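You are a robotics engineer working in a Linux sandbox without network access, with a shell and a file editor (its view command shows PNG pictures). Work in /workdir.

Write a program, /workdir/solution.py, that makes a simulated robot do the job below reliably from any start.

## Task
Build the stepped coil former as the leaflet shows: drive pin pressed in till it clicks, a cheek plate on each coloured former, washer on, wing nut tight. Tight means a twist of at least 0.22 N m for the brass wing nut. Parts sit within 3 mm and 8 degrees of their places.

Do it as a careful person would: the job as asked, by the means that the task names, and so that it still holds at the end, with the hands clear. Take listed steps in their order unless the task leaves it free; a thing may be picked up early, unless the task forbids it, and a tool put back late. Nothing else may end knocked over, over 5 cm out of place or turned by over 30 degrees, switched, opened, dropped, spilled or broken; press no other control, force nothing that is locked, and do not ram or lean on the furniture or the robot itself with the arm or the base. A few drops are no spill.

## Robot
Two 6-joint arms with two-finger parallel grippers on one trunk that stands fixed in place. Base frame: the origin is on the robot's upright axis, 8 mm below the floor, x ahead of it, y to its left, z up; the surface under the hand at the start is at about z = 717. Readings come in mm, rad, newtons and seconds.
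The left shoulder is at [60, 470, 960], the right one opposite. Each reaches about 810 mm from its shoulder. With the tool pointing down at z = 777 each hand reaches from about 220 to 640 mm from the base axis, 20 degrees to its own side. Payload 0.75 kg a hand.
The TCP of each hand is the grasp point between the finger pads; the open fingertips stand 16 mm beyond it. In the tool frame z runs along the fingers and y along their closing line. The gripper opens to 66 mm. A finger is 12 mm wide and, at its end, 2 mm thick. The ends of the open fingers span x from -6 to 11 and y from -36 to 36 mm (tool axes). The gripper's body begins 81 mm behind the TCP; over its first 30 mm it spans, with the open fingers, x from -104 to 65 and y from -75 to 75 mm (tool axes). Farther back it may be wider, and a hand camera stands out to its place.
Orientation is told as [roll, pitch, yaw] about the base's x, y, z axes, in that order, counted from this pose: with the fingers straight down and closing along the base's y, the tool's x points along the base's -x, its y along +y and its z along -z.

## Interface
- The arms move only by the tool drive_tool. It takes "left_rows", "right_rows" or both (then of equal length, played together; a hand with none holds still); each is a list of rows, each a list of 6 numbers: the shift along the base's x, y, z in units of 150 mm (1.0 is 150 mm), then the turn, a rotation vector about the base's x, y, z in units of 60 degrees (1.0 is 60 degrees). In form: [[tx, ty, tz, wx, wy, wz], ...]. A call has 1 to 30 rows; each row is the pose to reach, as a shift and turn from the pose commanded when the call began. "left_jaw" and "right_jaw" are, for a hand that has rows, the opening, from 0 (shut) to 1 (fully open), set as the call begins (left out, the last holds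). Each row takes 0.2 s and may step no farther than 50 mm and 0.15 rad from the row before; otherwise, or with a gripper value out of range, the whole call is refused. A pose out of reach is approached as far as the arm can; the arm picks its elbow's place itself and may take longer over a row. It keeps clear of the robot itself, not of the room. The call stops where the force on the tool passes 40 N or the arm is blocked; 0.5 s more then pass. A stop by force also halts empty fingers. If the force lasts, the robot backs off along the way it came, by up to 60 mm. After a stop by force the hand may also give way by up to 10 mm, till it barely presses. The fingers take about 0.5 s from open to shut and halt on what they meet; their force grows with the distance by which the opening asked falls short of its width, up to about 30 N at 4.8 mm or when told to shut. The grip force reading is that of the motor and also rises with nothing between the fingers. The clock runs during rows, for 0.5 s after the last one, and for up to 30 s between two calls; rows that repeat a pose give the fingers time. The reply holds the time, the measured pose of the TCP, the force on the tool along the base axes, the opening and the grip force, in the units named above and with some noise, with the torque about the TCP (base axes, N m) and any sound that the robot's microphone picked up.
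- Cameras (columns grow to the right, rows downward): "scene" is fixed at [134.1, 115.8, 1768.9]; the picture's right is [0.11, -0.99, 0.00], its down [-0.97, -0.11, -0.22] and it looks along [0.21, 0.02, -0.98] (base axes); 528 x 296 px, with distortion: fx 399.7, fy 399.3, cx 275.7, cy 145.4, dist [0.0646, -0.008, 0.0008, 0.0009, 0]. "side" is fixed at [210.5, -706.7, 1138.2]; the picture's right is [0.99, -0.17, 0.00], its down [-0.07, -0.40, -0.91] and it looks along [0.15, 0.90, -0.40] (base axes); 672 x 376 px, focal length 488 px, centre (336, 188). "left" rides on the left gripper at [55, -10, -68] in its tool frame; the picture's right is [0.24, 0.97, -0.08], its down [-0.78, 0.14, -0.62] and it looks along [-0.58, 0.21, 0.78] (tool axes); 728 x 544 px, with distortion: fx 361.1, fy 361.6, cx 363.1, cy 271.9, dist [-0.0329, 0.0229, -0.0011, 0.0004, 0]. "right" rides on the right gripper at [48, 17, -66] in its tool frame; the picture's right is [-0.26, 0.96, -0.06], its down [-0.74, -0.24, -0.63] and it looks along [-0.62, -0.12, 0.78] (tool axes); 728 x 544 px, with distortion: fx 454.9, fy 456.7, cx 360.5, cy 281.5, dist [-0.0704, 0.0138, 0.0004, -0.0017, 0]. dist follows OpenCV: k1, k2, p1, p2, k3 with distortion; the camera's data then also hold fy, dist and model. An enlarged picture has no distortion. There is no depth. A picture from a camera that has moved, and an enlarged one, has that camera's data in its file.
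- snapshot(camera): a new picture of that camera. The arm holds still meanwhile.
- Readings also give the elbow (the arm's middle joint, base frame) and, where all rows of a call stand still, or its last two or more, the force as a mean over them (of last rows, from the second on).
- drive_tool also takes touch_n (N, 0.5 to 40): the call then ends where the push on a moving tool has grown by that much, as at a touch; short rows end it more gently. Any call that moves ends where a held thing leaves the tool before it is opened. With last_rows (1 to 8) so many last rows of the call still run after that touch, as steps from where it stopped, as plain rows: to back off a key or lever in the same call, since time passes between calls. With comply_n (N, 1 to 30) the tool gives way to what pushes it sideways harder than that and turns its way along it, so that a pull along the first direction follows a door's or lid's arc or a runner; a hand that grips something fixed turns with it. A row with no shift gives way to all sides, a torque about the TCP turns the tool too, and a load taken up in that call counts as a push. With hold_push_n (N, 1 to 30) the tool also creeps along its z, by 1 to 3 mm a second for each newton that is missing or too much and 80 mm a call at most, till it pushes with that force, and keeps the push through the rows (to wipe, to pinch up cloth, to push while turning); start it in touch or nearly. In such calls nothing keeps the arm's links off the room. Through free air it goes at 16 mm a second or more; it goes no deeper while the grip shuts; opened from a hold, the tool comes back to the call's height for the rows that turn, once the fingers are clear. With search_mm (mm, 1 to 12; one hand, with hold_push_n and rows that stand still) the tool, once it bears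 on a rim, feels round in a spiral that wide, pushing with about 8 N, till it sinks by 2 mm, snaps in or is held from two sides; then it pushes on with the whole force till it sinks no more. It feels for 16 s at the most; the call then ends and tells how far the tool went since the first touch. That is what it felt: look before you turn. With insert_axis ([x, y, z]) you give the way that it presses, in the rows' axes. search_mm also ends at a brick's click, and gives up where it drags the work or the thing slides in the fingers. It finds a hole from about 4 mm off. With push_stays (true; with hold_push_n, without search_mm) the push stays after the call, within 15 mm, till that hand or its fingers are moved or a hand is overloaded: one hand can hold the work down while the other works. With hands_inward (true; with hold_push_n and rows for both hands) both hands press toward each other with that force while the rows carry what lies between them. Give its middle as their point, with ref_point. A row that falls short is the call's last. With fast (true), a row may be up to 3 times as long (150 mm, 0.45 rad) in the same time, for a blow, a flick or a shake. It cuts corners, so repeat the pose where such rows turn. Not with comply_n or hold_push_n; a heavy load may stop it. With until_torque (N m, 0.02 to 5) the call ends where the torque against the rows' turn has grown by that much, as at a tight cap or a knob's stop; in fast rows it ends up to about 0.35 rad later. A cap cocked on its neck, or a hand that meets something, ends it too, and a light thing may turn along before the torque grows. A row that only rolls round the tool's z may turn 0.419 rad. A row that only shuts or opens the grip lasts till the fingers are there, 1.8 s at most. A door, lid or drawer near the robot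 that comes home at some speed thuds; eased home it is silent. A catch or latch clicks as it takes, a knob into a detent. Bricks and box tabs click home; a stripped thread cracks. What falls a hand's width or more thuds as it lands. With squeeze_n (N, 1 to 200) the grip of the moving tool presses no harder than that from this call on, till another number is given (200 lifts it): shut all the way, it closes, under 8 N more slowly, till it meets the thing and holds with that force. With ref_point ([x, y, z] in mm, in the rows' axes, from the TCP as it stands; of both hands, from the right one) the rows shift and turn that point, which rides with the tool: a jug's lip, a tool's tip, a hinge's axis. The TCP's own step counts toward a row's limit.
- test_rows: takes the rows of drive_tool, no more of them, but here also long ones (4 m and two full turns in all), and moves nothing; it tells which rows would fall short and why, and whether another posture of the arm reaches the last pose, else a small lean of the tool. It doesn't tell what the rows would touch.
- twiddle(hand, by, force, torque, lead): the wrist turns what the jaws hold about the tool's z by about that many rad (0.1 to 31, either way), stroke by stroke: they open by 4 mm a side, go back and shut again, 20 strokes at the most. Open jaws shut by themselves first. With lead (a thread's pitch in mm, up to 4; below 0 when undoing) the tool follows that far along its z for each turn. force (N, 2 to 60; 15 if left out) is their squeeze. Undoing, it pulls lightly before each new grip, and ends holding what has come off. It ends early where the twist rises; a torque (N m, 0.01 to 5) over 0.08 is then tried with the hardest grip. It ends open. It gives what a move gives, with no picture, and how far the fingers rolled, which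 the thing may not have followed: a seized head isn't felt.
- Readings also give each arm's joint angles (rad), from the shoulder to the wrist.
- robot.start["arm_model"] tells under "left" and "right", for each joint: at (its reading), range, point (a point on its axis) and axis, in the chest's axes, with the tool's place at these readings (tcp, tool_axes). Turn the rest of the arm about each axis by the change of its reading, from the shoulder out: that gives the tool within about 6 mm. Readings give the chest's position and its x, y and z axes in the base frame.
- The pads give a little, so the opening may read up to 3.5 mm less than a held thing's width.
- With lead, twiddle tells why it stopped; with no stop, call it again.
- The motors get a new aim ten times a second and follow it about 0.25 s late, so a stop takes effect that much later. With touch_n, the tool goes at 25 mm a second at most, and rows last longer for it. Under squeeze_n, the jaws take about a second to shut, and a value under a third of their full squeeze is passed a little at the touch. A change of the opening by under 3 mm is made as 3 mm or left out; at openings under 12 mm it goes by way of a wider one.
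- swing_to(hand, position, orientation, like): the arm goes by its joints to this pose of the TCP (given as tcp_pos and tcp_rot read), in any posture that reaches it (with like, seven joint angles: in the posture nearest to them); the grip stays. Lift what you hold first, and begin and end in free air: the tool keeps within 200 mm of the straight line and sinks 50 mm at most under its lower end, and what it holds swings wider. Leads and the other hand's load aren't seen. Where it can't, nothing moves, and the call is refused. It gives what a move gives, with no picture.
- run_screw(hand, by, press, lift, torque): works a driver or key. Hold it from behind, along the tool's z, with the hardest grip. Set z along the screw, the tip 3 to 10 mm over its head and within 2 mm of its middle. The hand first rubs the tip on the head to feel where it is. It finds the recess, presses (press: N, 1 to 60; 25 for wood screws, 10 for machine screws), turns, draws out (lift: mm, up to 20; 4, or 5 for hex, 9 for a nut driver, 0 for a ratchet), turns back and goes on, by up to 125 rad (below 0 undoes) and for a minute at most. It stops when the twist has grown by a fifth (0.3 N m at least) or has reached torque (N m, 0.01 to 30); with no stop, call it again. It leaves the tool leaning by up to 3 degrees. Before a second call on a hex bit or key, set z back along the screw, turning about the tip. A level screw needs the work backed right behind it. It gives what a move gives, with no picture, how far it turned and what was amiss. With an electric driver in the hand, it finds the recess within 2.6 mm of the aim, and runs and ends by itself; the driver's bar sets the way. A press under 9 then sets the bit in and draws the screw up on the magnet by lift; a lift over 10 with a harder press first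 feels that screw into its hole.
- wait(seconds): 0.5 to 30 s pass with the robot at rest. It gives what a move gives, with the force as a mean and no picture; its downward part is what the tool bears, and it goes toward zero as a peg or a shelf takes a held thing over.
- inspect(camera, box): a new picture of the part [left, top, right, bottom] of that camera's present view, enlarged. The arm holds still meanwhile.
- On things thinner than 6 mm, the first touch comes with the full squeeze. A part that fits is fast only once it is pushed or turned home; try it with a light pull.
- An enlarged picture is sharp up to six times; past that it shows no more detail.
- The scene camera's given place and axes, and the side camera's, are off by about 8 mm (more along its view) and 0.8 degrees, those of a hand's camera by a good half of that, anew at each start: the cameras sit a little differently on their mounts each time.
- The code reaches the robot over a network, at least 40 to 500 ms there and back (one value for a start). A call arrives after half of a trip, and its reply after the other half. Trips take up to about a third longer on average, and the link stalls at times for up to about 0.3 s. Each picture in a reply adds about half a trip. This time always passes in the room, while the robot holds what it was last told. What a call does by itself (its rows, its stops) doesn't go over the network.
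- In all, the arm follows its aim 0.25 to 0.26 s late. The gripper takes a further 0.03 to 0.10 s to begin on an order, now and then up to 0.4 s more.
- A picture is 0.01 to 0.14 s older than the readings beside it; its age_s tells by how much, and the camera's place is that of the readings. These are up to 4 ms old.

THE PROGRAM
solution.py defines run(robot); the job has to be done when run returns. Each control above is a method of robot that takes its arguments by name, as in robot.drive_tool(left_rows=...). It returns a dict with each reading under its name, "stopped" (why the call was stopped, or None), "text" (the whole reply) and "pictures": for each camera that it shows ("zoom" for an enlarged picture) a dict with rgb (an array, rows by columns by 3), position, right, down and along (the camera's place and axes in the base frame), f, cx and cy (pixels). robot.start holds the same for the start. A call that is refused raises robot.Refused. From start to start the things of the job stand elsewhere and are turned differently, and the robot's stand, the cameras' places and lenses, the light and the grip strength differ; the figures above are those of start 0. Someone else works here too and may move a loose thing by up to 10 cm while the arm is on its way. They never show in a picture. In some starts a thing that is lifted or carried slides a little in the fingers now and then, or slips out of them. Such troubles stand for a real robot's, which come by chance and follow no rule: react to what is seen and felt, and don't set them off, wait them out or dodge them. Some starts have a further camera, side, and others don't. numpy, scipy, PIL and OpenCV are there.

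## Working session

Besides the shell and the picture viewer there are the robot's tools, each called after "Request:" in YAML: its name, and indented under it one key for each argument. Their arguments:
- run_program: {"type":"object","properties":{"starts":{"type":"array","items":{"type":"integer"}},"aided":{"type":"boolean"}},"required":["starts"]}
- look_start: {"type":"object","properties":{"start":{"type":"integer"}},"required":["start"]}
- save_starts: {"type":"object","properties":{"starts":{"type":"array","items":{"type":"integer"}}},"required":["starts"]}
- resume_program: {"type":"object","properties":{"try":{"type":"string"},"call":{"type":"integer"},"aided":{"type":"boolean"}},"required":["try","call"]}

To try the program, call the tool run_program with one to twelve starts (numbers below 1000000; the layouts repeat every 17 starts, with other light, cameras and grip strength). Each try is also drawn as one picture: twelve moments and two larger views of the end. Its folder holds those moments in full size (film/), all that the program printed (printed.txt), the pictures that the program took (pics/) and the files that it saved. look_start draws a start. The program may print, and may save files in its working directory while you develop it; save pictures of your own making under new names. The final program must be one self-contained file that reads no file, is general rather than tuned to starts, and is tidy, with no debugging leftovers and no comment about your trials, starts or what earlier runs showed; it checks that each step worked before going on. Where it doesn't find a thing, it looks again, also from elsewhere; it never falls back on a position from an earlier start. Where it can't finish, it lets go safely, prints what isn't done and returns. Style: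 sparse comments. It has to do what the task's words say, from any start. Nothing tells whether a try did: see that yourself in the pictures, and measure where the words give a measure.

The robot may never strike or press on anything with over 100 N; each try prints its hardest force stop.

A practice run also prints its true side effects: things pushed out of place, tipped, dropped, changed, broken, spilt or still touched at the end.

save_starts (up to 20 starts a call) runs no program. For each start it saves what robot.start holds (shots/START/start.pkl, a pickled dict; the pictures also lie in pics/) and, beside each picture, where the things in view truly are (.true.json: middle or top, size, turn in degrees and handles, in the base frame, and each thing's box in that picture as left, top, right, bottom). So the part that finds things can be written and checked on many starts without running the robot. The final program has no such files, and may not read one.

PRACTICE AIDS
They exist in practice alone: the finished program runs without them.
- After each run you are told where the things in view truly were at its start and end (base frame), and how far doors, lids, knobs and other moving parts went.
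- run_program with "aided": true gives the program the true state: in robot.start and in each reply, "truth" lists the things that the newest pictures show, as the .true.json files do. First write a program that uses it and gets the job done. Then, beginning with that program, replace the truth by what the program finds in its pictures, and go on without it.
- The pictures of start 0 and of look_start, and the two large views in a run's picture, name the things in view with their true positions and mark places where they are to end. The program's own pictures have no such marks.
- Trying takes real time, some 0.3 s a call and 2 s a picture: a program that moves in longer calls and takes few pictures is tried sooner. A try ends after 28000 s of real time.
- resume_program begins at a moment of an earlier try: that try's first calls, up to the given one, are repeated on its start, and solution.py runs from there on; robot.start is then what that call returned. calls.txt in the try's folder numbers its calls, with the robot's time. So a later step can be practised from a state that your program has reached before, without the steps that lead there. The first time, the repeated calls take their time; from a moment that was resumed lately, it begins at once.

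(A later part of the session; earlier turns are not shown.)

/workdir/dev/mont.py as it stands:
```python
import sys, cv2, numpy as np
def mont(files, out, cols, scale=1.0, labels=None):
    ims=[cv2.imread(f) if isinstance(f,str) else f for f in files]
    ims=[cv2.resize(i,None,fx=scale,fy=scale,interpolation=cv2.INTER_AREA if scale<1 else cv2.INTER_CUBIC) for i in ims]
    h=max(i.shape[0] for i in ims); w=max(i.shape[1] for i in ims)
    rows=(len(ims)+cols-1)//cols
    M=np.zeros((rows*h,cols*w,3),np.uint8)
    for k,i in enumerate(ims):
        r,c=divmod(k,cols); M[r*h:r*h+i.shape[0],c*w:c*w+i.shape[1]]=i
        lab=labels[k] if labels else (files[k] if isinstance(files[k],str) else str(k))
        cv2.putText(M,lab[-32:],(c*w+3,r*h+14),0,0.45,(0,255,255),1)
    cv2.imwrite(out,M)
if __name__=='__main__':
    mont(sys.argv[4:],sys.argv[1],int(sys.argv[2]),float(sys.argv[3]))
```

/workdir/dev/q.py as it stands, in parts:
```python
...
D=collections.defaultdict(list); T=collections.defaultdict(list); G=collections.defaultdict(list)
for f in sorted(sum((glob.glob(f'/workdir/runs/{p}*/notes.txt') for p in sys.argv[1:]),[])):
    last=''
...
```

```bash
cd /workdir && cat src/p6.py; cat dev/head.py; cat dev/build.py; cat dev/ed.py
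```

```text
# ---------------------------------------------------------------- the job

STEPS = ('pin', *(kind for former in FORMERS for kind in (former, 'cheek')), 'washer', 'nut')
TIGHT = 0.6


class Course:
    """The upright line along which a held thing goes home; heights count from where it enters."""

    def __init__(self, job, arm):
        kind, self.arm, self.mandrel = arm.load.kind, arm, job.mandrel
        cost, spin = job.best_spin(arm, kind, inv(arm.held))
        if cost > 8:
            raise Trouble(f'the {NAMES[kind]} cannot be set in place as it is held')
        entry = (SIZES[kind][3] + (kind != 'pin') * POST_TOP) * job.scale
        self.end = job.seat(kind)[2, 3] - entry
        self.entry = shift(z=-self.end) @ job.seat(kind) @ spin
        self.foot = -SIZES[kind][3] * job.scale * UP

    def hand(self, height, x=0.0, y=0.0, yaw=0.0):
        return self.mandrel.pose @ self.entry @ shift(x, y, height) @ turn(z=yaw) @ inv(self.arm.held)

    def where(self):
        return carry(inv(self.mandrel.pose @ self.entry) @ self.arm.pose() @ self.arm.held, self.foot) - self.foot

    def height(self):
        return self.where()[2]

    def press(self, force, then=()):
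        self.arm.press(self.hand(self.height()), force, then)


class Job(Handler):
    def __init__(self, robot):
        super().__init__(robot)
        self.main_side = 0

    @property
    def main(self):
        """The arm on the cheek plates' side, which has to reach the mandrel with ease."""
        return self.arms[self.main_side]

    def build(self):
        if not self.things:  #DEV
            self.survey(); self.main_side = int(np.argmin([arm.distance(self.boards[1].pose) for arm in self.arms])); checkpoint(self, 'survey')  #DEV
        for kind in STEPS[len(self.stack):]:
            thing = min(self.every(kind), key=lambda t: (not t.known, apart(t.pose, self.mandrel.pose)))
            self.persist(thing)
            self.things.remove(thing)
            self.stack += (kind,)
            checkpoint(self, kind)  #DEV

    def persist(self, thing, tries=8):
        for attempt in range(tries):
            try:
                if attempt:
                    self.recover(thing, regrip=attempt % 2 == 0)
                return self.install(thing)
            except Trouble as trouble:
                note('TROUBLE', trouble)  #DEV
                if attempt == tries - 1 or isinstance(trouble, Missing):
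                    raise

    def holder(self):
        return next((arm for arm in self.arms if arm.load), None)

    def rise(self, arm):
        rise = self.cruise(arm) - arm.pose()[2, 3]
        if not arm.load and rise > 8:
            arm.jaws(arm.width + 14)
        while rise > 8 and arm.joints(shift(z=rise) @ arm.pose()) is None:
            rise -= 10
        if rise > 8:
            arm.move(shift(z=rise) @ arm.pose(), 8)

    def recover(self, thing, regrip):
        """Backs away and finds out anew where things are."""
        for arm in self.arms:
            self.rise(arm)
        arm, self.mandrel.known = self.holder(), False
        thing.known = bool(arm)
        self.find(self.mandrel)
        if arm and regrip and thing.kind != 'pin':
            self.put_down(arm, [arm, self.main])

    def install(self, thing):
        for sought in (self.mandrel, thing):
            if not sought.known:
                self.find(sought)
        self.draw_near()
        if not self.holder() and not self.started(thing):
            self.fetch(thing)
        if self.holder():
            self.set_in_place(self.holder())
        if thing.kind == 'pin':
            self.press_pin(self.nearest(), thing)
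            self.straighten_pin(self.nearest())
        elif thing.kind == 'nut':
            self.turn_nut(self.nearest(), thing)

    def nearest(self):
        return min(self.arms, key=lambda arm: arm.distance(self.mandrel.pose))

    def started(self, thing):
        """Whether a plate lies in its place, or the pin or nut has begun to go into its own."""
        T = inv(self.mandrel.pose @ self.seat(thing.kind)) @ thing.pose
        aside, above = {'pin': (9, 11), 'nut': (2.5, 12)}.get(thing.kind, (2.8, 2))
        return norm(T[:2, 3]) < aside and -3 < T[2, 3] < above and lean(T) < 0.15

    def draw_near(self):
        """Slides the mandrel by its post to where the arms can work on it, if it stands too far."""
        mandrel, second = self.mandrel, self.other(self.main)

        def excess(T):
            beyond = second.distance(T) - COMFORT
            if second.load and not self.stack:
                beyond -= 180 * np.sin(lean(second.held))
            else:
                beyond = min(beyond, 60)
            return max(self.main.distance(T) - COMFORT, 0) + 0.8 * max(beyond, 0)

        def room(T):
            return outside(carry(inv(T), clutter), *np.array(SIZES['mandrel'][:3]) * self.scale).min()

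        def onward(arm, grip):
            return self.near_post(mandrel.pose @ grip, 20)

        if excess(mandrel.pose) < 15 or len(self.stack) > 5:
            return
        clutter, moves = self.clutter(mandrel), [(excess(mandrel.pose) - 15, None)]
        least = min(room(mandrel.pose) - 2, 6)
        for angle in np.arange(48) * PI / 24:
            for distance in range(10, 280, 10):
                move = shift(distance * np.cos(angle), distance * np.sin(angle))
                T = move @ mandrel.pose
                if room(T) < least or T[0, 3] < 290 or not self.over_table(T, 65):
                    break
                moves.append((excess(T) + distance / 12 + max(15 - room(T), 0) / 2, move))
        move = min(moves, key=lambda item: item[0])[1]
        if move is None:
            return
        plans = [plan._replace(cost=plan.cost + plan.arm.strain(move @ mandrel.pose @ plan.spin @ plan.grip)
                               + 3 * bool(self.stack) * abs(plan.spin[1, 0])) for plan in self.plans(mandrel, onward)]
        plan = self.choose(mandrel, sorted(plans, key=lambda plan: plan.cost))
        note('DRAG', at(move), bool(plan))  #DEV
        if plan:
            arm = plan.arm
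            self.grasp(mandrel, arm, plan.spin @ plan.grip, plan.opening)
            start = arm.pose()
            for part in np.linspace(0, 1, int(norm(at(move)) / 15) + 2)[1:]:
                reply = arm.move(shift(*at(move) * part) @ start, 4, pressing=True)
                note('drag', gap6(arm.pose(), start)[:3], arm.force, arm.width)  #DEV
                if reply['stopped'] or arm.width < 3:
                    break
            arm.press(arm.pose(), 0)
            mandrel.pose, mandrel.known = shift(*gap6(arm.pose(), start)[:2]) @ mandrel.pose, False
            self.rise(arm)
            self.find(mandrel)

    def fetch(self, thing):
        """Takes a thing, by way of a place that both arms reach where that is easier."""
        def onward(arm, grip):
            return self.best_spin(arm, thing.kind, grip)[0]

        plan = self.choose(thing, self.plans(thing, onward))
        if thing.kind != 'pin' and (plan is None or plan.cost > 2.2):
            plans = self.plans(thing, lambda arm, grip: np.inf if arm is self.nearest() else 1.6)
            passing = self.choose(thing, [p for p in plans if plan is None or p.cost < plan.cost])
            if passing:
                self.take(thing, passing)
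                self.put_down(passing.arm, self.arms)
                plan = self.choose(thing, self.plans(thing, onward))
        if plan is None:
            raise Trouble(f'the {NAMES[thing.kind]} cannot be reached')
        self.take(thing, plan)

    def witness(self, arm):
        """The other hand's picture of the pin's hole, placed by the mandrel that it shows."""
        other, mandrel = self.other(arm), self.mandrel.pose
        for roll in (0, 0.35, -0.35, 0.7, -0.7):
            T = self.viewpoint(other, at(mandrel), roll, 440, tilts=[-0.5])
            if T is not None and apart(T, arm.pose()) > 230 and unit(at(inv(mandrel) @ T)[:2])[0] > -0.85:
                if norm(at(other.pose()) - at(T)) > 30:
                    other.travel(T, self.cruise(other), opening=OPEN)
                pic = other.look(carry(mandrel, [10, 0, 35]))
                for hand in self.arms:
                    hand.cover_fingers(pic)
                f = fit([pic], self.shape('mandrel'), mandrel, (5, 5, 5, 0.005, 0.005, 0.01), 5)
                note('witness', f.quality, f.shown, gap6(f.pose, mandrel) * [1, 1, 1, 57, 57, 57])  #DEV
                pic.cam = mandrel @ inv(f.pose) @ pic.cam
                return [pic] if f.quality > 0.55 else []
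        return []

    def engage(self, arm):
        """Gets the pin's tip into its hole, or the post into the held thing."""
        kind, pic = arm.load.kind, self.check_load(arm)
        course = Course(self, arm)
        self.go(arm, self.outlook(arm, course.hand(60 if kind == 'pin' else 15), pic))
        pics = [self.check_load(arm)]
        self.refresh(self.mandrel, pics)
        push, entered = {'pin': (7, 3), 'nut': (4.5, 1.3)}.get(kind, (9, 4))
        if kind == 'pin':
            arm.move(course.hand(30), 15)
        for attempt in range(8):
            arm.move(course.hand(8), 5 if attempt else 15)
            self.check_load(arm, self.witness(arm) if kind == 'pin' else ())
            aside = (attempt > 2) * np.array([np.cos(2.5 * attempt), np.sin(2.5 * attempt)])
            arm.settle(course.hand(2.5, *aside), 0.6, 5, carry(arm.held, course.foot))
            before = course.where()  #DEV
            arm.move(course.hand(-push, *aside), 2, pressing=True)
            if kind == 'nut':
                self.check_load(arm)
            note('TRY', kind, attempt, before, course.where(), arm.force)  #DEV
            if course.height() < -entered and norm(course.where()[:2]) < (1.5 if kind == 'nut' else 4):
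                return course
        raise Trouble(f'the {NAMES[kind]} does not go into place')

    def set_in_place(self, arm):
        thing, course = arm.load, self.engage(arm)
        if thing.kind not in ('pin', 'nut'):
            self.lower(arm, course)
        for force in {'pin': (3, 5, 7, 9, 0), 'nut': (2, 0)}.get(thing.kind, (4, 0)):
            course.press(force)
        note('home', thing.kind, course.where(), course.end)  #DEV
        self.let_go(arm, 28 - course.height())
        if thing.kind not in ('pin', 'nut'):
            thing.pose = facing_like(self.mandrel.pose @ self.seat(thing.kind), thing.pose)
            self.refresh(thing, [self.look(arm)])
            if not self.started(thing):
                raise Trouble(f'the {NAMES[thing.kind]} does not lie in its place')

    def lower(self, arm, course):
        """Slides a plate down the post, stirring it free where it catches."""
        goal, stirs = course.height(), 0
        while course.height() > course.end + 3:
            goal = max(min(goal, course.height()) - 14, course.end - 2)
            arm.move(course.hand(goal), 3, pressing=True)
            note('   down', goal, course.where(), arm.force)  #DEV
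            if course.height() > goal + 4.5:
                if stirs == 5:
                    raise Trouble(f'the {NAMES[arm.load.kind]} is stuck on the post')
                goal, stirs = course.height(), stirs + 1
                course.press(4, [course.hand(goal, 1.2 * np.cos(0.9 * k), 1.2 * np.sin(0.9 * k),
                                             (0.03 + 0.02 * stirs) * np.sin(k * PI / 10)) for k in range(20)]
                             + [course.hand(goal)])
                note('STIR', course.where(), arm.force)  #DEV

    def over_pin(self, arm):
        """A function that gives the upright hand's pose with its fingertips at a point by the pin."""
        def hand(point, spin):
            return self.mandrel.pose @ shift(*point) @ spin @ DOWNWARD @ shift(-2.5, 0, -TIP)

        seat = at(self.seat('pin'))
        best = min(self.spins('cheek'), key=lambda spin: self.strain(arm, hand(seat, spin), 50) + spin[0, 0] / 4)
        return lambda point: hand(point, best)

    def pin_top(self, arm, height):
        """Where the top of the pin, which may lean in its hole, is in the mandrel's frame."""
        foot, length, pics = shift(PIN_X * self.scale), 88 * self.scale, []
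        views = [self.mandrel.pose @ foot @ turn(z=yaw) @ shift(8, 0, 130) @ DOWNWARD for yaw in (0.9, 2.35, -2.35, -0.9)]
        views = sorted(views, key=arm.strain)[:2]
        self.make_way(arm, views[0])
        for T in views:
            arm.travel(T, T[2, 3], opening=OPEN)
            pics.append(self.look(arm))
        self.refresh(self.mandrel, pics)
        model = Shape(self.shape('pin').lines + np.r_[length * UP, np.zeros(7)], [])
        guess = self.mandrel.pose @ foot @ shift(z=height - length)
        f = max((fit(pics, model, guess @ turn(*tilt), (0.3, 0.3, 1, 0.05, 0.05, 0.001), 2.5)
                 for tilt in product((0, 0.05, -0.05), repeat=2)), key=lambda f: f.quality)
        note('pin top', f.quality, f.shown, carry(inv(self.mandrel.pose) @ f.pose, length * UP) - at(self.seat('pin')))  #DEV
        for pic in pics: show('pin top', pic, [(model, f.pose)])  #DEV
        if f.quality < 0.5:
            raise Trouble('the drive pin does not stand in its hole')
        return carry(inv(self.mandrel.pose) @ f.pose, length * UP)

    def clicked(self):
        return any(sound in arm.heard for arm in self.arms for sound in ('snap', 'click'))

    def press_pin(self, arm, pin):
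        """Presses on the pin with the shut fingertips, harder and harder until it clicks."""
        if self.clicked():
            return
        top, seat = self.pin_top(arm, (inv(self.mandrel.pose) @ pin.pose)[2, 3]), at(self.seat('pin'))
        hand = self.over_pin(arm)
        arm.move(hand(top + 25 * UP), opening=0, squeeze_n=200)
        arm.settle(hand(top + 2 * UP))
        arm.press(hand(top), 3)
        for force in (4, 6, 10, 14, 18, 22, 26, 30, 34):
            proud = (arm.pose() - hand(seat))[2, 3]
            note('press', force, gap6(arm.pose(), hand(seat))[:3], arm.force)  #DEV
            if self.clicked() or proud < -4 or arm.press(hand(seat + proud * UP), force)['stopped']:
                break
        arm.press(arm.pose(), 0)
        arm.move(hand(seat + 30 * UP), 8)
        if not self.clicked():
            raise Trouble('the drive pin has not clicked')

    def straighten_pin(self, arm):
        seat, hand = at(self.seat('pin')), self.over_pin(arm)
        for attempt in range(6):
            top = self.pin_top(arm, seat[2])
            if norm(top[:2] - seat[:2]) < 0.7 + 0.1 * attempt:
                return
            arm.move(hand(top + 25 * UP), opening=18)
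            arm.settle(hand(top + 4 * UP), 1, 3)
            arm.move(hand(top - 8 * UP), 3)
            arm.jaws(0, squeeze_n=200)
            arm.settle(hand(seat - 8 * UP), 0.5, 5)
            note('straight', gap6(arm.pose(), hand(seat))[:3], arm.width)  #DEV
            arm.jaws(18)
            arm.move(shift(z=35) @ arm.pose(), 6)

    def see_nut(self, arm, nut):
        """Updates the pose of the nut on the post; returns its height over the washer."""
        pic, seat = self.look(arm), self.seat('nut')
        rest = copy(pic)
        rest.clear = pic.clear.copy()
        rest.cover(carry(inv(pic.cam) @ nut.pose, np.vstack([ring(16, z)[:, :3] for z in (5, -14)])))
        self.refresh(self.mandrel, [rest])
        guess = self.mandrel.pose @ shift(z=(inv(self.mandrel.pose) @ nut.pose)[2, 3])
        f = max((fit([pic], self.shape('nut'), guess @ turn(z=k * PI / 16), (0.3, 0.3, 1.5, 0.02, 0.02, 0.2), 2)
                 for k in range(16)), key=lambda f: f.quality)
        note('NUT', f.quality, at(inv(self.mandrel.pose @ seat) @ f.pose), lean(f.pose) * 57, heading(inv(self.mandrel.pose) @ f.pose))  #DEV
        show('nut', pic, [(self.shape('nut'), f.pose)])  #DEV
        nut.pose = f.pose
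        if f.quality < 0.5 or not self.started(nut):
            raise Trouble('the wing nut does not sit on the post')
        return (inv(self.mandrel.pose @ seat) @ f.pose)[2, 3]

    def turn_nut(self, arm, nut):
        """Pushes the wings round with the half open fingers, stroke by stroke."""
        def hand(yaw, offset=0.0, rise=0.0):
            place = shift(*at(self.mandrel.pose)[:2], nut.pose[2, 3] - 5 + rise)
            return place @ turn(z=yaw) @ DOWNWARD @ shift(-offset, 0, -TIP)

        def yaw_at(wrist):
            return heading(arm.pose() @ DOWNWARD) + arm.wrist() - wrist

        self.go(arm, min((hand(k * PI / 4, rise=22) for k in range(8)), key=arm.strain), opening=OPEN, squeeze_n=200)
        for _ in range(30):
            gap = self.see_nut(arm, nut)
            start = (yaw_at(-2.7) - heading(nut.pose)) % PI - 2.7
            arm.roll(start)
            arm.settle(hand(yaw_at(start), PAD_X * (gap < 1.9)), 0.8, 4)
            arm.jaws(28 * self.scale)
            if gap >= 1.9:
                arm.roll(min(start + 4.3, 2.75), until_torque=0.3)
                note('stroke', start, arm.wrist(), arm.twist, gap6(arm.pose(), hand(0))[:3], arm.width)  #DEV
            while gap < 1.9 and arm.wrist() < 2.6 and arm.twist < TIGHT:
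                arm.move(hand(yaw_at(arm.wrist() + 0.12), PAD_X))
                note('   twist', arm.wrist(), arm.twist, gap6(arm.pose(), hand(yaw_at(arm.wrist()), PAD_X))[:3], arm.width, arm.force)  #DEV
            tight = arm.twist >= TIGHT
            arm.roll(arm.wrist() - 0.15)
            arm.jaws(OPEN)
            if tight:
                if self.see_nut(arm, nut) > 1.2:
                    raise Trouble('the wing nut binds above the washer')
                return
        raise Trouble('the wing nut does not get tight')

    def withdraw(self):
        """Sets down whatever is still held and takes both hands away."""
        for arm in sorted(self.arms, key=lambda arm: arm.pose()[2, 3]):
            with suppress(Trouble):
                self.rise(arm)
                if arm.load:
                    self.put_down(arm, [arm])
            with suppress(Trouble):
                self.park(arm)


def run(robot):
    job = Job(robot)
    try:
        job.build()
    except Trouble as trouble:
        print(f'Stopped: {trouble}. Not done:', ', '.join(NAMES[kind] for kind in STEPS[len(job.stack):]))
    finally:
        job.withdraw()


import pickle, os, sys, time, traceback
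np.set_printoptions(precision=2, suppress=True, linewidth=220)
LOG = []; NCALL = [0]; NOTES = open('notes.txt', 'w'); CLOCK = [0]
def note(*a):
    print(NCALL[0], *[round(float(x), 3) if isinstance(x, (float, np.floating)) else x for x in a], file=NOTES, flush=True)
def log(tag, **k):
    if 'reply' in k: k['reply'] = {a: b for a, b in k['reply'].items() if a not in ('pictures', 'truth')}
    LOG.append(dict(tag=tag, call=NCALL[0], **k))
def show(tag, pic, items):
    im = pic.rgb[..., ::-1].astype(np.uint8).copy()
    for M, T in items:
        C = inv(pic.cam) @ T; L, _ = visible(pic, M, C)
        if len(L):
            for u in project(pic, L, C)[1]: cv2.circle(im, tuple(int(v) for v in np.round(u * 16)), 18, (255, 0, 255), -1, cv2.LINE_AA, 4)
    LOG.append(dict(tag='show', name=tag, call=NCALL[0], jpg=cv2.imencode('.jpg', im, [1, 80])[1], cam=pic.cam, clear=cv2.imencode('.png', pic.clear)[1], poses=[T for _, T in items]))
class Spy:
    def __init__(self, robot): self._r = robot; self.start = robot.start; self.Refused = robot.Refused
    def __getattr__(self, name):
        f = getattr(self._r, name)
        def call(**k):
            NCALL[0] += 1; r = f(**k); CLOCK[0] = r.get('clock', CLOCK[0])
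            if r.get('stopped'): note('STOPPED', r['stopped'])
            for key in r:
                if 'sound' in key or 'hear' in key: note('SOUND', r[key])
            return r
        return call
def checkpoint(job, tag):
    def flat(a): return {k: v for k, v in a.__dict__.items() if k not in ('robot', 'load', 'arms', 'things', 'mandrel', 'sample', 'boards', 'lens')}
    idx = lambda t: job.things.index(t) if t in job.things else None
    st = dict(job=flat(job), arms=[flat(a) for a in job.arms], things=[t.__dict__ for t in job.things], loads=[idx(a.load) for a in job.arms], call=NCALL[0], clock=CLOCK[0], tag=tag, boards=[tuple(b) for b in job.boards], lens=[dict(a.lens.__dict__, rgb=None, light=None) if tag == 'survey' else None for a in job.arms])
    LOG.append(dict(tag='state', st=pickle.dumps(st), call=NCALL[0])); note('CHECKPOINT', tag, 't', CLOCK[0], 'cpu', time.process_time())
def restore(robot, cls):
    run_, call = open('/workdir/resume.txt').read().split()
    st = pickle.loads([e for e in pickle.load(open(f'/workdir/runs/{run_}/log.pkl', 'rb')) if e['tag'] == 'state' and e['call'] == int(call)][-1]['st'])
    job = cls.__new__(cls); job.__dict__.update(st['job']); job.robot = robot; NCALL[0] = st['call']
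    job.things = [Thing.__new__(Thing) for _ in st['things']]; job.arms = [Arm.__new__(Arm) for _ in st['arms']]
    for t, d in zip(job.things, st['things']): t.__dict__.update(d)
    for a, d, k in zip(job.arms, st['arms'], st['loads']): a.moves_here = 0; a.heard = ''; a.__dict__.update(d); a.robot = robot; a.load = None if k is None else job.things[k]; q = a.q; a.read(robot.start); a.lead = a.lead + q - a.q
    job.boards = [Board(*b) for b in st['boards']]
    for a, d in zip(job.arms, pickle.loads([e for e in pickle.load(open(f'/workdir/runs/{run_}/log.pkl', 'rb')) if e['tag'] == 'state'][0]['st'])['lens']): a.lens = Picture.__new__(Picture); a.lens.__dict__.update(d)
    return job
def run(robot):
    robot = Spy(robot)
    try:
        main(restore(robot, Job) if robot.start.get('clock', 1) > 0 else Job(robot))
    except Exception:
        note(traceback.format_exc()); print(traceback.format_exc()[-600:])
    finally:
        note('END t', CLOCK[0], 'cpu', time.process_time()); pickle.dump(LOG, open('log.pkl', 'wb'))
import sys,glob,re
src=''.join(open(f).read() for f in sorted(glob.glob('/workdir/src/p[1-9].py')))
if sys.argv[1]=='final':
    src=''.join(l for l in src.splitlines(True) if '#DEV' not in l)
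else:
    src+=open('/workdir/dev/head.py').read()+open(f'/workdir/dev/{sys.argv[1]}.py').read()
    if len(sys.argv)>2: open('/workdir/resume.txt','w').write(' '.join(sys.argv[2:]))
open('/workdir/solution.py','w').write(src); compile(src,'s','exec'); print(len(src.splitlines()),'lines')
def sub(f,a,b):
    f='/workdir/src/'+f+'.py'; s=open(f).read(); assert s.count(a)==1,(f,a,s.count(a)); open(f,'w').write(s.replace(a,b))
def cut(f,a,b,new):
    """replace from marker a up to (not including) marker b (None: to the end)"""
    f='/workdir/src/'+f+'.py'; s=open(f).read(); assert s.count(a)==1,(f,a,s.count(a)); i=s.index(a); k=len(s) if b is None else s.index(b,i+1); open(f,'w').write(s[:i]+new+s[k:])
```

```bash
cd /workdir && grep -E "CHECKPOINT|TROUBLE|DRAG|STOPPED|SOUND|Error|DONE|FOUND" runs/031*/notes.txt | sed 's/runs\/031_//; s/\/notes.txt//' | cut -c1-170; cat dev/full.py; cat dev/lib.py; cat dev/dry.py; cat dev/q.py
```

```text
start0:46 CHECKPOINT survey t 108.3 cpu 55.72
start0:103 SOUND snap
start0:124 CHECKPOINT pin t 298.9 cpu 63.341
start0:162 CHECKPOINT white t 373.6 cpu 67.127
start0:193 CHECKPOINT cheek t 426.7 cpu 70.279
start0:225 CHECKPOINT blue t 483.2 cpu 73.899
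start0:257 CHECKPOINT cheek t 541.2 cpu 77.366
start0:320 CHECKPOINT green t 655.6 cpu 84.66
start0:352 TROUBLE the cheek plate is stuck on the post
start0:367 FOUND mandrel [369.65 133.02 746.12] 0.005
start0:385 CHECKPOINT cheek t 806.7 cpu 96.111
start0:441 CHECKPOINT yellow t 903.7 cpu 102.425
start0:472 CHECKPOINT cheek t 952.4 cpu 104.797
start0:533 CHECKPOINT red t 1058.2 cpu 111.936
start0:561 CHECKPOINT cheek t 1106.7 cpu 114.577
start0:597 TROUBLE the washer is stuck on the post
start0:604 FOUND mandrel [370.03 133.76 745.24] 0.001
start0:624 TROUBLE the washer is stuck on the post
start0:631 FOUND mandrel [370.09 133.67 745.24] 0.0
start0:674 CHECKPOINT washer t 1369.1 cpu 158.528
start0:925 CHECKPOINT nut t 1764.0 cpu 181.389
start0:925 DONE
start16:47 CHECKPOINT survey t 105.5 cpu 49.152
start16:50 DRAG [-64.67 -26.79   0.  ] True
start16:76 FOUND mandrel [354.04  35.48 733.01] 0.002
start16:129 SOUND snap
start16:153 CHECKPOINT pin t 341.5 cpu 64.854
start16:154 DRAG [-34.64 -20.     0.  ] True
start16:177 FOUND mandrel [350.09  32.34 733.2 ] 0.002
start16:212 TROUBLE the white former is not where it was
start16:221 FOUND mandrel [350.05  32.3  733.04] 0.002
start16:227 FOUND white [349.73  32.84 746.53] 0.001
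start16:227 CHECKPOINT white t 491.0 cpu 82.538
start16:228 DRAG [-21.21 -21.21   0.  ] True
start16:250 FOUND mandrel [349.83  32.57 733.89] 0.001
start16:286 CHECKPOINT cheek t 595.5 cpu 91.78
start16:287 DRAG [-21.21 -21.21   0.  ] True
start16:309 FOUND mandrel [350.08  32.48 733.39] 0.001
start16:345 CHECKPOINT blue t 702.8 cpu 101.133
start16:348 DRAG [-21.21 -21.21   0.  ] True
start16:370 FOUND mandrel [350.1   32.66 733.46] 0.001
start16:404 CHECKPOINT cheek t 808.2 cpu 111.851
start16:405 DRAG [-18.26 -23.8    0.  ] True
start16:427 FOUND mandrel [349.86  32.45 733.43] 0.003
start16:469 CHECKPOINT green t 942.7 cpu 124.561
start16:502 CHECKPOINT cheek t 1001.9 cpu 126.9
start16:537 CHECKPOINT yellow t 1057.0 cpu 129.583
start16:572 CHECKPOINT cheek t 1110.6 cpu 132.089
start16:607 CHECKPOINT red t 1174.2 cpu 134.924
start16:641 CHECKPOINT cheek t 1230.3 cpu 137.872
start16:681 TROUBLE the washer is stuck on the post
start16:690 FOUND mandrel [350.17  32.46 733.27] 0.002
start16:710 TROUBLE the washer is stuck on the post
start16:719 FOUND mandrel [350.01  32.04 733.29] 0.003
start16:761 CHECKPOINT washer t 1510.7 cpu 184.177
start16:789 STOPPED stopped in row 4 (right hand): the held thing left the tool; the commanded pose is now the measured one
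start16:789 TROUBLE the wing nut slipped out of the fingers
start16:799 FOUND mandrel [349.62  32.15 733.58] 0.001
start16:805 FOUND nut [349.94  32.02 835.59] 0.002
start16:995 CHECKPOINT nut t 1894.9 cpu 217.743
start16:995 DONE
start3:45 CHECKPOINT survey t 107.0 cpu 53.664
start3:48 DRAG [-115.91  -31.06    0.  ] True
start3:75 FOUND mandrel [368.42  19.76 728.69] 0.003
start3:136 SOUND snap
start3:142 CHECKPOINT pin t 358.0 cpu 72.0
start3:143 DRAG [-23.8  -18.26   0.  ] True
start3:166 FOUND mandrel [368.41  19.65 728.47] 0.003
start3:202 CHECKPOINT white t 480.5 cpu 81.491
start3:204 DRAG [-25.98 -15.     0.  ] True
start3:227 FOUND mandrel [365.89  20.13 728.88] 0.006
start3:258 CHECKPOINT cheek t 597.7 cpu 92.526
start3:259 DRAG [-25.98 -15.     0.  ] True
start3:281 FOUND mandrel [366.1   19.33 728.98] 0.004
start3:315 CHECKPOINT blue t 710.8 cpu 101.993
start3:317 DRAG [-25.98 -15.     0.  ] True
start3:339 FOUND mandrel [365.35  20.82 728.3 ] 0.003
start3:375 CHECKPOINT cheek t 834.7 cpu 112.742
start3:376 DRAG [-25.98 -15.     0.  ] True
start3:401 FOUND mandrel [364.38  20.9  728.99] 0.001
start3:434 CHECKPOINT green t 949.5 cpu 125.02
start3:468 CHECKPOINT cheek t 1015.2 cpu 127.278
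start3:505 CHECKPOINT yellow t 1090.6 cpu 130.125
start3:536 CHECKPOINT cheek t 1146.7 cpu 132.729
start3:578 CHECKPOINT red t 1223.0 cpu 135.409
start3:610 CHECKPOINT cheek t 1276.8 cpu 138.165
start3:646 TROUBLE the washer is stuck on the post
start3:655 FOUND mandrel [364.47  21.23 728.64] 0.001
start3:675 TROUBLE the washer is stuck on the post
start3:684 FOUND mandrel [364.5   20.89 728.96] 0.001
start3:733 CHECKPOINT washer t 1568.4 cpu 181.702
start3:965 CHECKPOINT nut t 1949.3 cpu 201.0
start3:965 DONE
start8:46 CHECKPOINT survey t 104.2 cpu 52.706
start8:104 SOUND snap
start8:132 CHECKPOINT pin t 313.9 cpu 61.175
start8:138 TROUBLE the white former is not where it was
start8:146 FOUND mandrel [355.39 240.59 739.51] 0.002
start8:152 FOUND white [388.31  94.86 731.05] 0.0
start8:189 CHECKPOINT white t 413.5 cpu 72.298
start8:225 CHECKPOINT cheek t 467.9 cpu 75.693
start8:229 TROUBLE the blue former is not where it was
start8:237 FOUND mandrel [355.35 240.5  739.18] 0.0
start8:243 FOUND blue [300.06  69.19 729.51] 0.0
start8:275 CHECKPOINT blue t 553.6 cpu 87.483
start8:310 CHECKPOINT cheek t 612.7 cpu 90.842
start8:345 CHECKPOINT green t 665.6 cpu 94.642
start8:375 CHECKPOINT cheek t 710.2 cpu 96.638
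start8:408 CHECKPOINT yellow t 767.2 cpu 99.257
start8:411 TROUBLE the cheek plate cannot be reached
start8:418 FOUND mandrel [355.64 240.27 740.04] 0.001
start8:424 FOUND cheek [360.21 577.06 729.6 ] 0.0
start8:457 CHECKPOINT cheek t 854.7 cpu 111.026
start8:519 CHECKPOINT red t 960.8 cpu 119.246
start8:548 CHECKPOINT cheek t 1007.6 cpu 122.064
start8:576 CHECKPOINT washer t 1045.7 cpu 125.611
start8:853 CHECKPOINT nut t 1473.0 cpu 150.177
start8:853 DONE
def main(j):
    try: j.build(); note('DONE'); print('DONE')
    finally: j.withdraw()
import sys,pickle,glob,time,os
for f in sorted(glob.glob('/workdir/src/p[1-9].py')): exec(compile(open(f).read(),f,'exec'))
from mont import mont
np.set_printoptions(precision=2,suppress=True,linewidth=200)
def draw(pic,items,im=None):
    im=pic.rgb[...,::-1].astype(np.uint8).copy() if im is None else im
    e=cv2.morphologyEx(pic.clear,cv2.MORPH_GRADIENT,np.ones((2,2)))>0; im[e]=(255,255,0)
    for M,T in items:
        C=inv(pic.cam)@T; L,_=visible(pic,M,C)
        if len(L):
          for u in project(pic,L,C)[1]: cv2.circle(im,tuple(int(v) for v in np.round(u*16)),20,(255,0,255),-1,cv2.LINE_AA,4)
    return im
KIND={'mandrel':'mandrel','brown':'cheek','wide':'washer','drive':'pin','brass':'nut',**{k:k for k in FORMERS}}
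def truth(tr,s=0.96):
    out=[]
    for t in tr:
        k=KIND.get(t['name'].split()[0])
        if k:
            z=t['foot_top_z'][0]+SIZES[k][3]*s if k in('mandrel','nut') else t['centre'][2]+SIZES[k][3]*s/2
            out.append((k,shift(*t['centre'][:2],z)@turn(z=np.radians(t['yaw'])),t.get('tilt')))
    return out
def tscale(tr):
    v=[t['size'][0]/130 for t in tr if t['name'].startswith('mandrel')]+[t['size'][0]/100 for t in tr if t['name'].startswith('brown')][:1]+[t['size'][0]/SIZES[t['name'].split()[0]][0] for t in tr if t['name'].endswith('former')]
    return float(np.mean(v))
def note(*a): print(*a)
def log(*a,**k): pass
def show(*a): pass
import json
def runpics(run):
    """(entry, Picture) for the shown pictures of a run, matched by content."""
    E=[e for e in pickle.load(open(f'/workdir/runs/{run}/log.pkl','rb')) if e['tag']=='show']
    fs=sorted(glob.glob(f'/workdir/runs/{run}/pics/*zoom.png')); th=np.array([cv2.resize(cv2.imread(f),(48,36),interpolation=cv2.INTER_AREA) for f in fs],float); out=[]
    for e in E:
        t=cv2.resize(cv2.imdecode(e['jpg'],1),(48,36),interpolation=cv2.INTER_AREA); f=fs[np.argmin(np.median(np.abs(th-t),(1,2,3))+0.1*np.abs(th-t).mean((1,2,3)))]
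        d=json.load(open(f[:-3]+'json')); d['rgb']=cv2.imread(f)[...,::-1]; p=Picture(d); p.cam=e['cam']; p.file=f
        if 'clear' in e: p.clear=cv2.imdecode(e['clear'],0)
        out.append((e,p))
    return out
class Fake:
    def __init__(s,k): s.start=pickle.load(open(f'/workdir/shots/{k}/start.pkl','rb'))
    def test_rows(s,**k): return {'text':''}
def jobat(run,tag=None):
    S=[pickle.loads(e['st']) for e in pickle.load(open(f'/workdir/runs/{run}/log.pkl','rb')) if e['tag']=='state']
    st=[s for s in S if tag in(None,s['tag'])][0]; j=Job(Fake(int(run.split('start')[1])%17)); j.__dict__.update(st['job'])
    j.things=[Thing(d['kind'],d['pose'],d.get('known',True)) for d in st['things']]
    for a,d in zip(j.arms,st['arms']): a.__dict__.update(d)
    j.make_way=lambda *a:None; j.boards=[Board(*b) for b in st.get('boards',[])]
    return j
import os,sys,json,glob,pickle
os.chdir('/tmp'); exec(compile(open('/workdir/solution.py').read(),'/workdir/solution.py','exec'))
KIND={'mandrel':'mandrel','brown':'cheek','wide':'washer','drive':'pin','brass':'nut',**{k:k for k in FORMERS}}
class Mock:
    Refused=KeyError
    def __init__(s,k):
        s.start=pickle.load(open(f'/workdir/shots/{k}/start.pkl','rb')); s.r=dict(s.start); s.A={n:Arm(s,n) for n in('left','right')}; s.C={n:a.command(a.q) for n,a in s.A.items()}; s.r['clock']=0; s.n=0
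    def test_rows(s,**k): return {'text':''}
    def wait(s,**k): return dict(s.r)
    def inspect(s,camera,box):
        a=s.A[camera]; C=a.forward(a.q)[0]@a.given_mount; return {'pictures':{'zoom':dict(s.start['pictures'][camera],position=at(C),right=C[:3,0],down=C[:3,1],along=C[:3,2])}}
    def drive_tool(s,**k):
        n='left' if 'left_rows' in k else 'right'; a=s.A[n]; rows=np.array(k[n+'_rows'])*ROW_UNITS; assert len(rows)<=30; P=C0=s.C[n]; m=3 if k.get('fast') else 1; json.dumps(k)
        for r in rows:
            T=turn(*r[3:])@C0; T[:3,3]=at(C0)+r[:3]; g=gap6(T,P); assert norm(g[:3])<50*m and norm(g[3:])<.15*m,g; P=T; a.q=a.solve(T,a.q)[0]
        q=a.q
        for _ in range(3): a.q=q-SAG*a.forward(a.q)[1][2]
        b=J.arms[n=='right']; fr=sys._getframe(3).f_locals
        if 'lead' in fr: a.q=fr['q']
        else: a.q=b.q
        s.C[n]=P; T=a.forward(a.q)[0]; ja=np.zeros(7); ja[JOINTS]=a.q; s.r['clock']+=0.2*len(rows)+.5
        s.r.update({n+'_tcp_pos':at(T),n+'_tcp_rot':Rotation.from_matrix((T@DOWNWARD)[:3,:3]).as_euler('xyz'),n+'_joint angles':ja,'stopped':None})
        names=[f.name for f in traceback.extract_stack()]
        if n+'_jaw' in k:
            w=k[n+'_jaw']*66
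            if w==0 and 'grasp' in names: w=GRIPS[sys._getframe(4).f_locals['kind']][0]*J.scale-1
            s.r[n+'_width']=w
        if 'press_pin' in names: s.n+=1; s.r['heard']='snap' if s.n>12 else None
        if 'turn_nut' in names:
            t=J.every('nut')[0]; g=(inv(J.mandrel.pose@J.seat('nut'))@t.pose)[2,3]; t.pose=shift(z=-.15*(g>0))@t.pose; s.r[n+'_ft_torque']=[0,0,0.1+(g<=0)]
        return dict(s.r)
fit=lambda pics,model,guess,slack=None,reach=0: Fit(guess,.95,1,np.eye(6))
for k in map(int,sys.argv[1:]):
    th={(t['name'],tuple(t.get('centre',[0]))):t for f in glob.glob(f'/workdir/shots/{k}/pics/*.true.json') for t in json.load(open(f))['things']}.values()
    J=Job(Spy(Mock(k))); J.scale=sc=round([t['size'][0]/130 for t in th if t['name'].startswith('mandrel')][0],3)
    for t in th:
        a=KIND.get(t['name'].split()[0])
        if a: J.things.append(Thing(a,shift(*t['centre'][:2],t['foot_top_z'][0]+SIZES[a][3]*sc)@turn(z=np.radians(t['yaw']))))
    J.table=J.mandrel.pose[2,3]-30*sc
    for n in('former board','cheek board'):
        b=[t for t in th if t['name']==n]
        J.boards.append(Board(shift(*b[0]['centre'])@turn(z=np.radians(b[0]['yaw'])),*b[0]['size'][:2]) if b else Board(shift(*np.mean([at(t.pose) for t in J.things if t.kind in('cheek','washer')],0)),250,280))
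    Job.spot=lambda self,t,pics: setattr(t,'known',True)
    NCALL[0]=0; main(J); print(k,NCALL,CLOCK)
import sys,glob,re,numpy as np,collections
D=collections.defaultdict(list); T=collections.defaultdict(list); G=collections.defaultdict(list)
for f in sorted(sum((glob.glob(f'/workdir/runs/{p}*/notes.txt') for p in sys.argv[1:]),[])):
    last=''
    for l in open(f):
        w=l.replace('[',' ').replace(']',' ').split()
        if len(w)<3: continue
        if w[1] in('refresh','held'): D[w[1]+' '+('former' if w[2] in('white','blue','green','yellow','red') else w[2])+(' seated' if last=='home' else '')].append(float(w[3]))
        if w[1] in('witness','NUT'): D[w[1]].append(float(w[2]))
        if w[1:3]==['pin','top']: D['pin top'].append(float(w[3]))
        if w[1]=='TRY': T[w[2] if w[2] in('pin','nut','washer','cheek') else 'former'].append(int(w[3]))
        if w[1]=='plan': kind=w[2]
        if w[1]=='STIR': T['stir'].append(0 if kind!='washer' else 1)
        if w[1:3]==['at','grip']: G[kind if kind in('pin','nut','washer','cheek') else 'former'].append([float(x) for x in w[3:6]])
        if w[1]!='settle': last=w[1]
for k in sorted(D): v=np.sort(D[k]); print(k,len(v),'low',v[:5].round(2),'med',np.median(v).round(2))
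print({k:np.bincount(v).tolist() for k,v in T.items()}); print({k:np.abs(v).max(0).tolist() for k,v in G.items()})
```

```bash
cd /workdir && awk '$1>=325 && $1<=386' runs/031_start0/notes.txt | grep -v settle | cut -c1-170; echo; grep -E "drag|DRAG" runs/031_start3/notes.txt | head -30 | cut -c1-150
```

```text
326 refresh cheek 0.938 1.0 [ 0.12 -0.09  0.06 -0.02  0.03 -0.03]
329 at grip [ 1.37 -0.81  0.65]
331 width 52.4 53.385
333 held cheek 0.958 0.93 [ 0.39 -0.05 -0.26  0.17 -0.16  0.01] w 52.4
337 held cheek 0.983 0.93 [ 0.01  0.01  0.02 -0.02  0.05 -0.03] w 52.4
337 refresh mandrel 0.837 0.792 [ 0.34 -0.18 -0.29 -0.12  0.09 -0.04]
339 held cheek 1.0 0.93 [-0.01 -0.02 -0.01  0.02  0.03 -0.01] w 52.4
341 TRY cheek 0 [ 0.12 -0.28  2.75] [  0.17   0.66 -10.24] [-1.3  1.   1.5]
342    down -24.239 [  0.89  -0.68 -15.66] [-3.2  4.5 15.4]
343 STIR [  0.74  -0.52 -15.56] [ 4.1 -4.3  0.9]
344    down -29.663 [  1.    -0.76 -15.72] [-7.4  7.5 21.7]
345 STIR [  0.76  -0.63 -15.63] [ 4.3 -3.4  2. ]
346    down -29.722 [  1.01  -0.87 -15.83] [-3.4  6.1 24. ]
347 STIR [  0.75  -0.68 -15.66] [ 3.3 -3.5  3. ]
348    down -29.831 [  1.04  -0.83 -15.86] [-3.3  6.8 21.7]
349 STIR [  0.57  -0.63 -15.66] [ 3.7 -3.6  2.7]
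350    down -29.862 [  0.92  -0.84 -16.03] [-4.4  6.5 24. ]
351 STIR [  0.65  -0.62 -15.86] [ 4.7 -3.4  2.3]
352    down -30.031 [  0.91  -0.89 -16.01] [-3.6  4.6 23. ]
352 TROUBLE the cheek plate is stuck on the post
359 spot mandrel []
367 spot mandrel [0.85, 0.85, 0.85, 0.85, 0.85, 0.85]
367 FOUND mandrel [369.65 133.02 746.12] 0.005
368 held cheek 0.966 0.93 [-0.03  0.01  0.23  0.26 -0.3   0.13] w 52.4
372 held cheek 0.992 0.93 [ 0.01  0.    0.01 -0.01 -0.03  0.  ] w 52.4
372 refresh mandrel 0.813 0.792 [-0.28  0.33  0.14 -0.09  0.12 -0.38]
374 held cheek 1.0 0.93 [-0.02 -0.02 -0.01  0.11 -0.04 -0.02] w 52.4
377 TRY cheek 0 [ 0.53 -0.12  2.76] [ 0.05 -0.25 -8.7 ] [-0.1 -0.6  1.9]
378    down -22.701 [  0.21  -0.2  -21.89] [ 0.3 -0.7  2.2]
379    down -36.701 [  0.35  -0.39 -37.67] [0.1 0.3 1.6]
380    down -51.286 [  0.25  -0.33 -49.2 ] [-1.7  2.2  4.9]
382 home cheek [  0.22  -0.09 -49.3 ] -49.286
385 refresh cheek 0.867 1.0 [ 0.18  0.15 -0.03  0.01 -0.    0.38]
385 CHECKPOINT cheek t 806.7 cpu 96.111

48 DRAG [-115.91  -31.06    0.  ] True
58 drag [-1.35  0.93  0.19] [ 13.7 -10.2  -6.3] 9.2
59 drag [-7.01  4.23  0.35] [13.9 -8.7 -6.4] 9.2
60 drag [-12.39   6.43   0.52] [14.6 -5.4 -5.2] 9.2
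61 drag [-21.3    8.12   0.28] [14.7 -3.4 -4.8] 9.2
62 drag [-33.15   5.91   0.46] [10.5  1.3 -2. ] 9.2
63 drag [-45.9    2.1    0.47] [12.7  0.5 -1.8] 9.2
64 drag [-57.68  -0.91   0.35] [9.1 5.5 0.1] 9.2
65 drag [-69.94  -5.12  -0.14] [8.9 3.6 1.1] 9.2
66 drag [-89.79 -11.85  -0.62] [ 6.4  5.8 -0.7] 9.2
143 DRAG [-23.8  -18.26   0.  ] True
156 drag [-0.14 -0.18 -0.03] [-3.3 11.8  2. ] 9.2
157 drag [-0.17 -0.27 -0.16] [ 0.1 10.5  1.6] 9.2
204 DRAG [-25.98 -15.     0.  ] True
216 drag [-0.12  0.01 -0.12] [ 5.6 -3.1 -2.4] 9.2
217 drag [-0.12  0.02 -0.13] [ 7.3 -1.8 -3.5] 9.2
218 drag [-2.74 -0.27 -0.24] [ 6.4  3.8 -4.6] 9.2
259 DRAG [-25.98 -15.     0.  ] True
270 drag [-0.11  0.01 -0.02] [ 7.  -5.3 -3.6] 9.2
271 drag [-0.   -0.18 -0.21] [ 7.4 -3.3 -2.2] 9.2
272 drag [-0.03 -0.27 -0.24] [ 5.9  5.1 -1.5] 9.2
317 DRAG [-25.98 -15.     0.  ] True
328 drag [-0.21  0.01 -0.12] [10.3 -9.1 -5.5] 9.2
329 drag [-0.33  0.02 -0.14] [ 1.6  5.2 -6. ] 9.2
330 drag [-1.34  1.13 -0.07] [ 4.7  5.8 -2.9] 9.2
376 DRAG [-25.98 -15.     0.  ] True
390 drag [ 0.09  0.01 -0.12] [ 6.5 -3.9  0.7] 9.2
391 drag [-0.    0.11 -0.12] [ 9.2 -5.6 -0.9] 9.2
392 drag [-0.83  0.02  0.07] [3.5 6.4 0.4] 9.2
```

```bash
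cd /workdir && awk '$1>=674' runs/031_start0/notes.txt | grep -v settle | grep -v twist | cut -c1-170; grep twist runs/031_start0/notes.txt | awk '{printf "%s:%s ", $3,$4}'; echo; awk '$1>=761 && $1<=812' runs/031_start16/notes.txt | grep -v twist | cut -c1-170
```

```text
674 refresh washer 0.798 1.0 [ 0.19  0.43  0.16  0.01  0.01 -0.  ]
674 CHECKPOINT washer t 1369.1 cpu 158.528
679 plan nut 4.304 right tilt 0.5 33.066 2
683 plan nut 4.015 right tilt 0.5 33.066 3
686 refresh nut 0.883 1.0 [-0.12  0.12 -0.29 -0.01 -0.03 -0.02]
688 refresh nut 0.902 1.0 [ 0.02 -0.01  0.32 -0.02 -0.07  0.16]
691 at grip [0.74 0.64 1.47]
692 width 17.4 19.066
694 place 0.1 [281.   -36.   736.49] 0.0
698 held nut 0.821 0.912 [ 0.16  0.06  0.01  0.68 -2.34  0.7 ] w 17.4
706 plan nut 0.507 left tilt 0.0 33.066 1
709 refresh nut 0.914 1.0 [ 0.12  0.66 -1.03 -0.01 -0.   -1.26]
711 refresh nut 0.886 1.0 [-0.06 -0.07  0.14 -0.03 -0.02  0.27]
716 at grip [ 0.98 -3.26  3.83]
719 width 19.0 19.066
721 held nut 0.903 0.923 [ 0.62 -0.03  0.77 -0.3  -0.98  0.09] w 19.0
725 held nut 0.818 0.923 [-0.13 -0.04  0.27  0.02  0.65  0.56] w 19.0
725 refresh mandrel 0.853 0.849 [-0.94  0.42  0.22 -0.07  0.01  0.12]
727 held nut 0.825 0.926 [ 0.5   0.   -0.71  2.01 -0.   -0.13] w 19.0
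734 held nut 0.807 0.906 [-0.24 -0.31  0.02  0.33  0.2  -1.2 ] w 18.8
734 TRY nut 0 [-0.65  0.16  3.73] [ 0.15 -0.26 -4.66] [ 0.2 -0.6  1.9]
736 home nut [ 0.26 -0.24 -4.67] -12.107
741 refresh mandrel 0.876 0.577 [ 0.41  0.42 -0.06  0.11  0.02 -0.07]
741 NUT 0.872 [-0.25 -0.03  7.03] 1.287 2.342
745 stroke -0.43 2.745 0.13 [-1.2   1.79 -0.53] 27.2
748 refresh mandrel 0.863 0.572 [ 0.42 -0.57  0.02 -0.14  0.04  0.52]
748 NUT 0.806 [-0.26  0.28  6.95] 0.387 0.091
753 stroke -1.326 2.748 0.07 [-2.48 -0.27 -0.83] 26.3
756 refresh mandrel 0.813 0.609 [-0.36  0.11 -0.09 -0.04  0.06 -0.17]
756 NUT 0.847 [-0.28  0.13  6.38] 0.693 0.0
763 stroke -1.231 2.741 0.1 [-0.37  1.86  1.37] 26.3
766 refresh mandrel 0.832 0.608 [ 0.16 -0.23  0.35 -0.17  0.03 -0.05]
766 NUT 0.8 [-0.37  0.17  5.49] 0.099 0.044
771 stroke -1.279 2.746 0.12 [-1.81  0.78  1.04] 26.3
774 refresh mandrel 0.861 0.612 [ 0.13  0.26 -0.36  0.1   0.06  0.12]
774 NUT 0.835 [-0.3   0.04  5.11] 0.323 0.022
779 stroke -1.26 2.751 0.15 [-3.27  0.18 -3.47] 26.6
782 refresh mandrel 0.806 0.603 [ 0.01 -0.57  0.27 -0.12 -0.04 -0.08]
782 NUT 0.794 [-0.3   0.15  4.13] 0.346 0.042
787 stroke -1.265 2.749 0.09 [-1.71  1.47 -1.59] 26.6
790 refresh mandrel 0.88 0.605 [ 0.05  0.08  0.04 -0.1  -0.05 -0.09]
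790 NUT 0.824 [-0.31  0.09  3.4 ] 0.283 0.042
797 stroke -1.264 2.75 0.07 [-2.23 -0.34 -0.35] 26.6
800 refresh mandrel 0.888 0.607 [-0.3   0.49 -0.05  0.16  0.07  0.08]
800 NUT 0.871 [-0.31  0.04  2.38] 0.963 -0.048
806 stroke -1.189 2.753 0.11 [-2.36  1.42 -0.04] 26.9
809 refresh mandrel 0.874 0.579 [ 0.15 -0.41  0.17 -0.06 -0.07  0.11]
809 NUT 0.853 [-0.29  0.14  1.64] 0.483 0.094
851 refresh mandrel 0.933 0.535 [-0.16  0.22 -0.24  0.02  0.01 -0.37]
851 NUT 0.865 [-0.25  0.01  1.08] 0.608 0.229
894 refresh mandrel 0.898 0.532 [ 0.3   0.07  0.32  0.04 -0.02 -0.05]
894 NUT 0.835 [-0.22 -0.    0.41] 0.584 0.218
925 refresh mandrel 0.831 0.546 [-0.59  0.37 -0.02  0.17  0.02 -0.45]
925 NUT 0.859 [-0.42  0.14 -0.09] 1.582 1.744
925 CHECKPOINT nut t 1764.0 cpu 181.389
925 DONE
929 END t 1775.5 cpu 181.517
-1.194:0.08 -1.078:0.1 -0.964:0.07 -0.849:0.08 -0.726:0.03 -0.608:0.1 -0.488:0.01 -0.369:0.05 -0.255:0.07 -0.137:0.08 -0.015:0.12 0.099:0.07 0.226:0.07 0.338:0.1 0.456:0.14 0.577:0.07 0.695:0.11 0.814:0.1 0.931:0.1 1.06:0.09 1.172:0.13 1.298:0.09 1.422:0.11 1.537:0.08 1.654:0.08 1.773:0.07 1.895:0.15 2.013:0.12 2.125:0.14 2.253:0.11 2.377:0.15 2.497:0.13 2.618:0.07 -1.331:0.07 -1.202:0.09 -1.079:0.06 -0.958:0.06 -0.832:0.06 -0.716:0.04 -0.601:0.09 -0.484:0.14 -0.365:0.13 -0.247:0.11 -0.131:0.08 -0.005:0.08 0.119:0.04 0.232:0.08 0.346:0.08 0.461:0.1 0.584:0.06 0.704:0.05 0.822:0.08 0.946:0.09 1.059:0.12 1.178:0.09 1.303:0.06 1.423:0.07 1.544:0.06 1.659:0.12 1.774:0.12 1.895:0.11 2.014:0.07 2.137:0.11 2.253:0.12 2.375:0.14 2.501:0.12 2.628:0.07 -1.325:0.07 -1.201:0.07 -1.083:0.09 -0.956:0.06 -0.834:0.05 -0.717:0.08 -0.598:0.1 -0.478:0.05 -0.363:0.11 -0.244:0.12 -0.124:0.1 -0.006:0.11 0.114:0.1 0.236:0.09 0.354:0.08 0.479:0.14 0.599:0.18 0.72:0.18 0.835:0.26 0.949:0.36 1.05:0.53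 1.15:0.66 
761 refresh washer 0.838 1.0 [ 0.7  -0.3   0.18  0.    0.    0.  ]
761 CHECKPOINT washer t 1510.7 cpu 184.177
763 plan nut 4.056 right tilt 0.5 26.666 0
765    settle [ 0.86 -0.62 -0.28]
766 refresh nut 0.812 1.0 [-0.25  0.1  -0.22  0.   -0.01  0.41]
766    settle [  0.62  -0.49 -44.5 ]
768 refresh nut 0.82 1.0 [ 0.03  0.07  0.53 -0.02  0.02 -0.68]
769    settle [ -0.85  -0.16 -11.09]
770    settle [-0.27  1.32 -0.45]
771    settle [ 0.79  0.2  -0.16]
772 at grip [0.59 0.66 0.64]
772    settle [-0.59 -0.59 -0.61]
773 width 18.6 19.666
775 held nut 0.833 0.923 [-0.06  0.08  0.57 -0.89  0.3   0.05] w 18.6
779 held nut 0.789 0.922 [-0.    0.01  0.1  -0.14 -0.04  0.02] w 18.6
779 refresh mandrel 0.873 0.645 [ 0.34 -0.24  0.21 -0.08  0.02  1.04]
781 held nut 0.8 0.924 [ 0.03 -0.02 -0.15  0.28  0.31 -0.  ] w 18.6
781    settle [-0.31 -0.42 -5.95]
782    settle [ 0.29 -0.45 -0.76]
783    settle [0.54 0.7  1.79]
784    settle [-0.42  0.23 -1.7 ]
785    settle [0.04 0.52 2.78]
788 held nut 0.589 0.908 [-1.18  0.01 -0.9  -0.95 -7.33 -1.16] w 18.1
788 TRY nut 0 [ 0.53 -1.21  1.93] [ 1.53 -0.46 -2.22] [-4.3 -7.1  5. ]
789 STOPPED stopped in row 4 (right hand): the held thing left the tool; the commanded pose is now the measured one
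789 TROUBLE the wing nut slipped out of the fingers
799 spot mandrel [0.75, 0.75, 0.75, 0.75, 0.75, 0.75]
799 FOUND mandrel [349.62  32.15 733.58] 0.001
805 spot nut [0.89, 0.89, 0.87, 0.87, 0.87, 0.87]
805 FOUND nut [349.94  32.02 835.59] 0.002
807 refresh mandrel 0.806 0.489 [ 0.06  0.   -0.53 -0.01  0.01 -0.08]
807 NUT 0.799 [-0.15 -0.28  9.71] 1.363 0.208
808    settle [  1.57   0.53 -21.55]
809    settle [-0.52  0.04  0.04]
811 stroke 0.027 2.741 0.06 [-0.81 -0.18  0.94] 28.1
```

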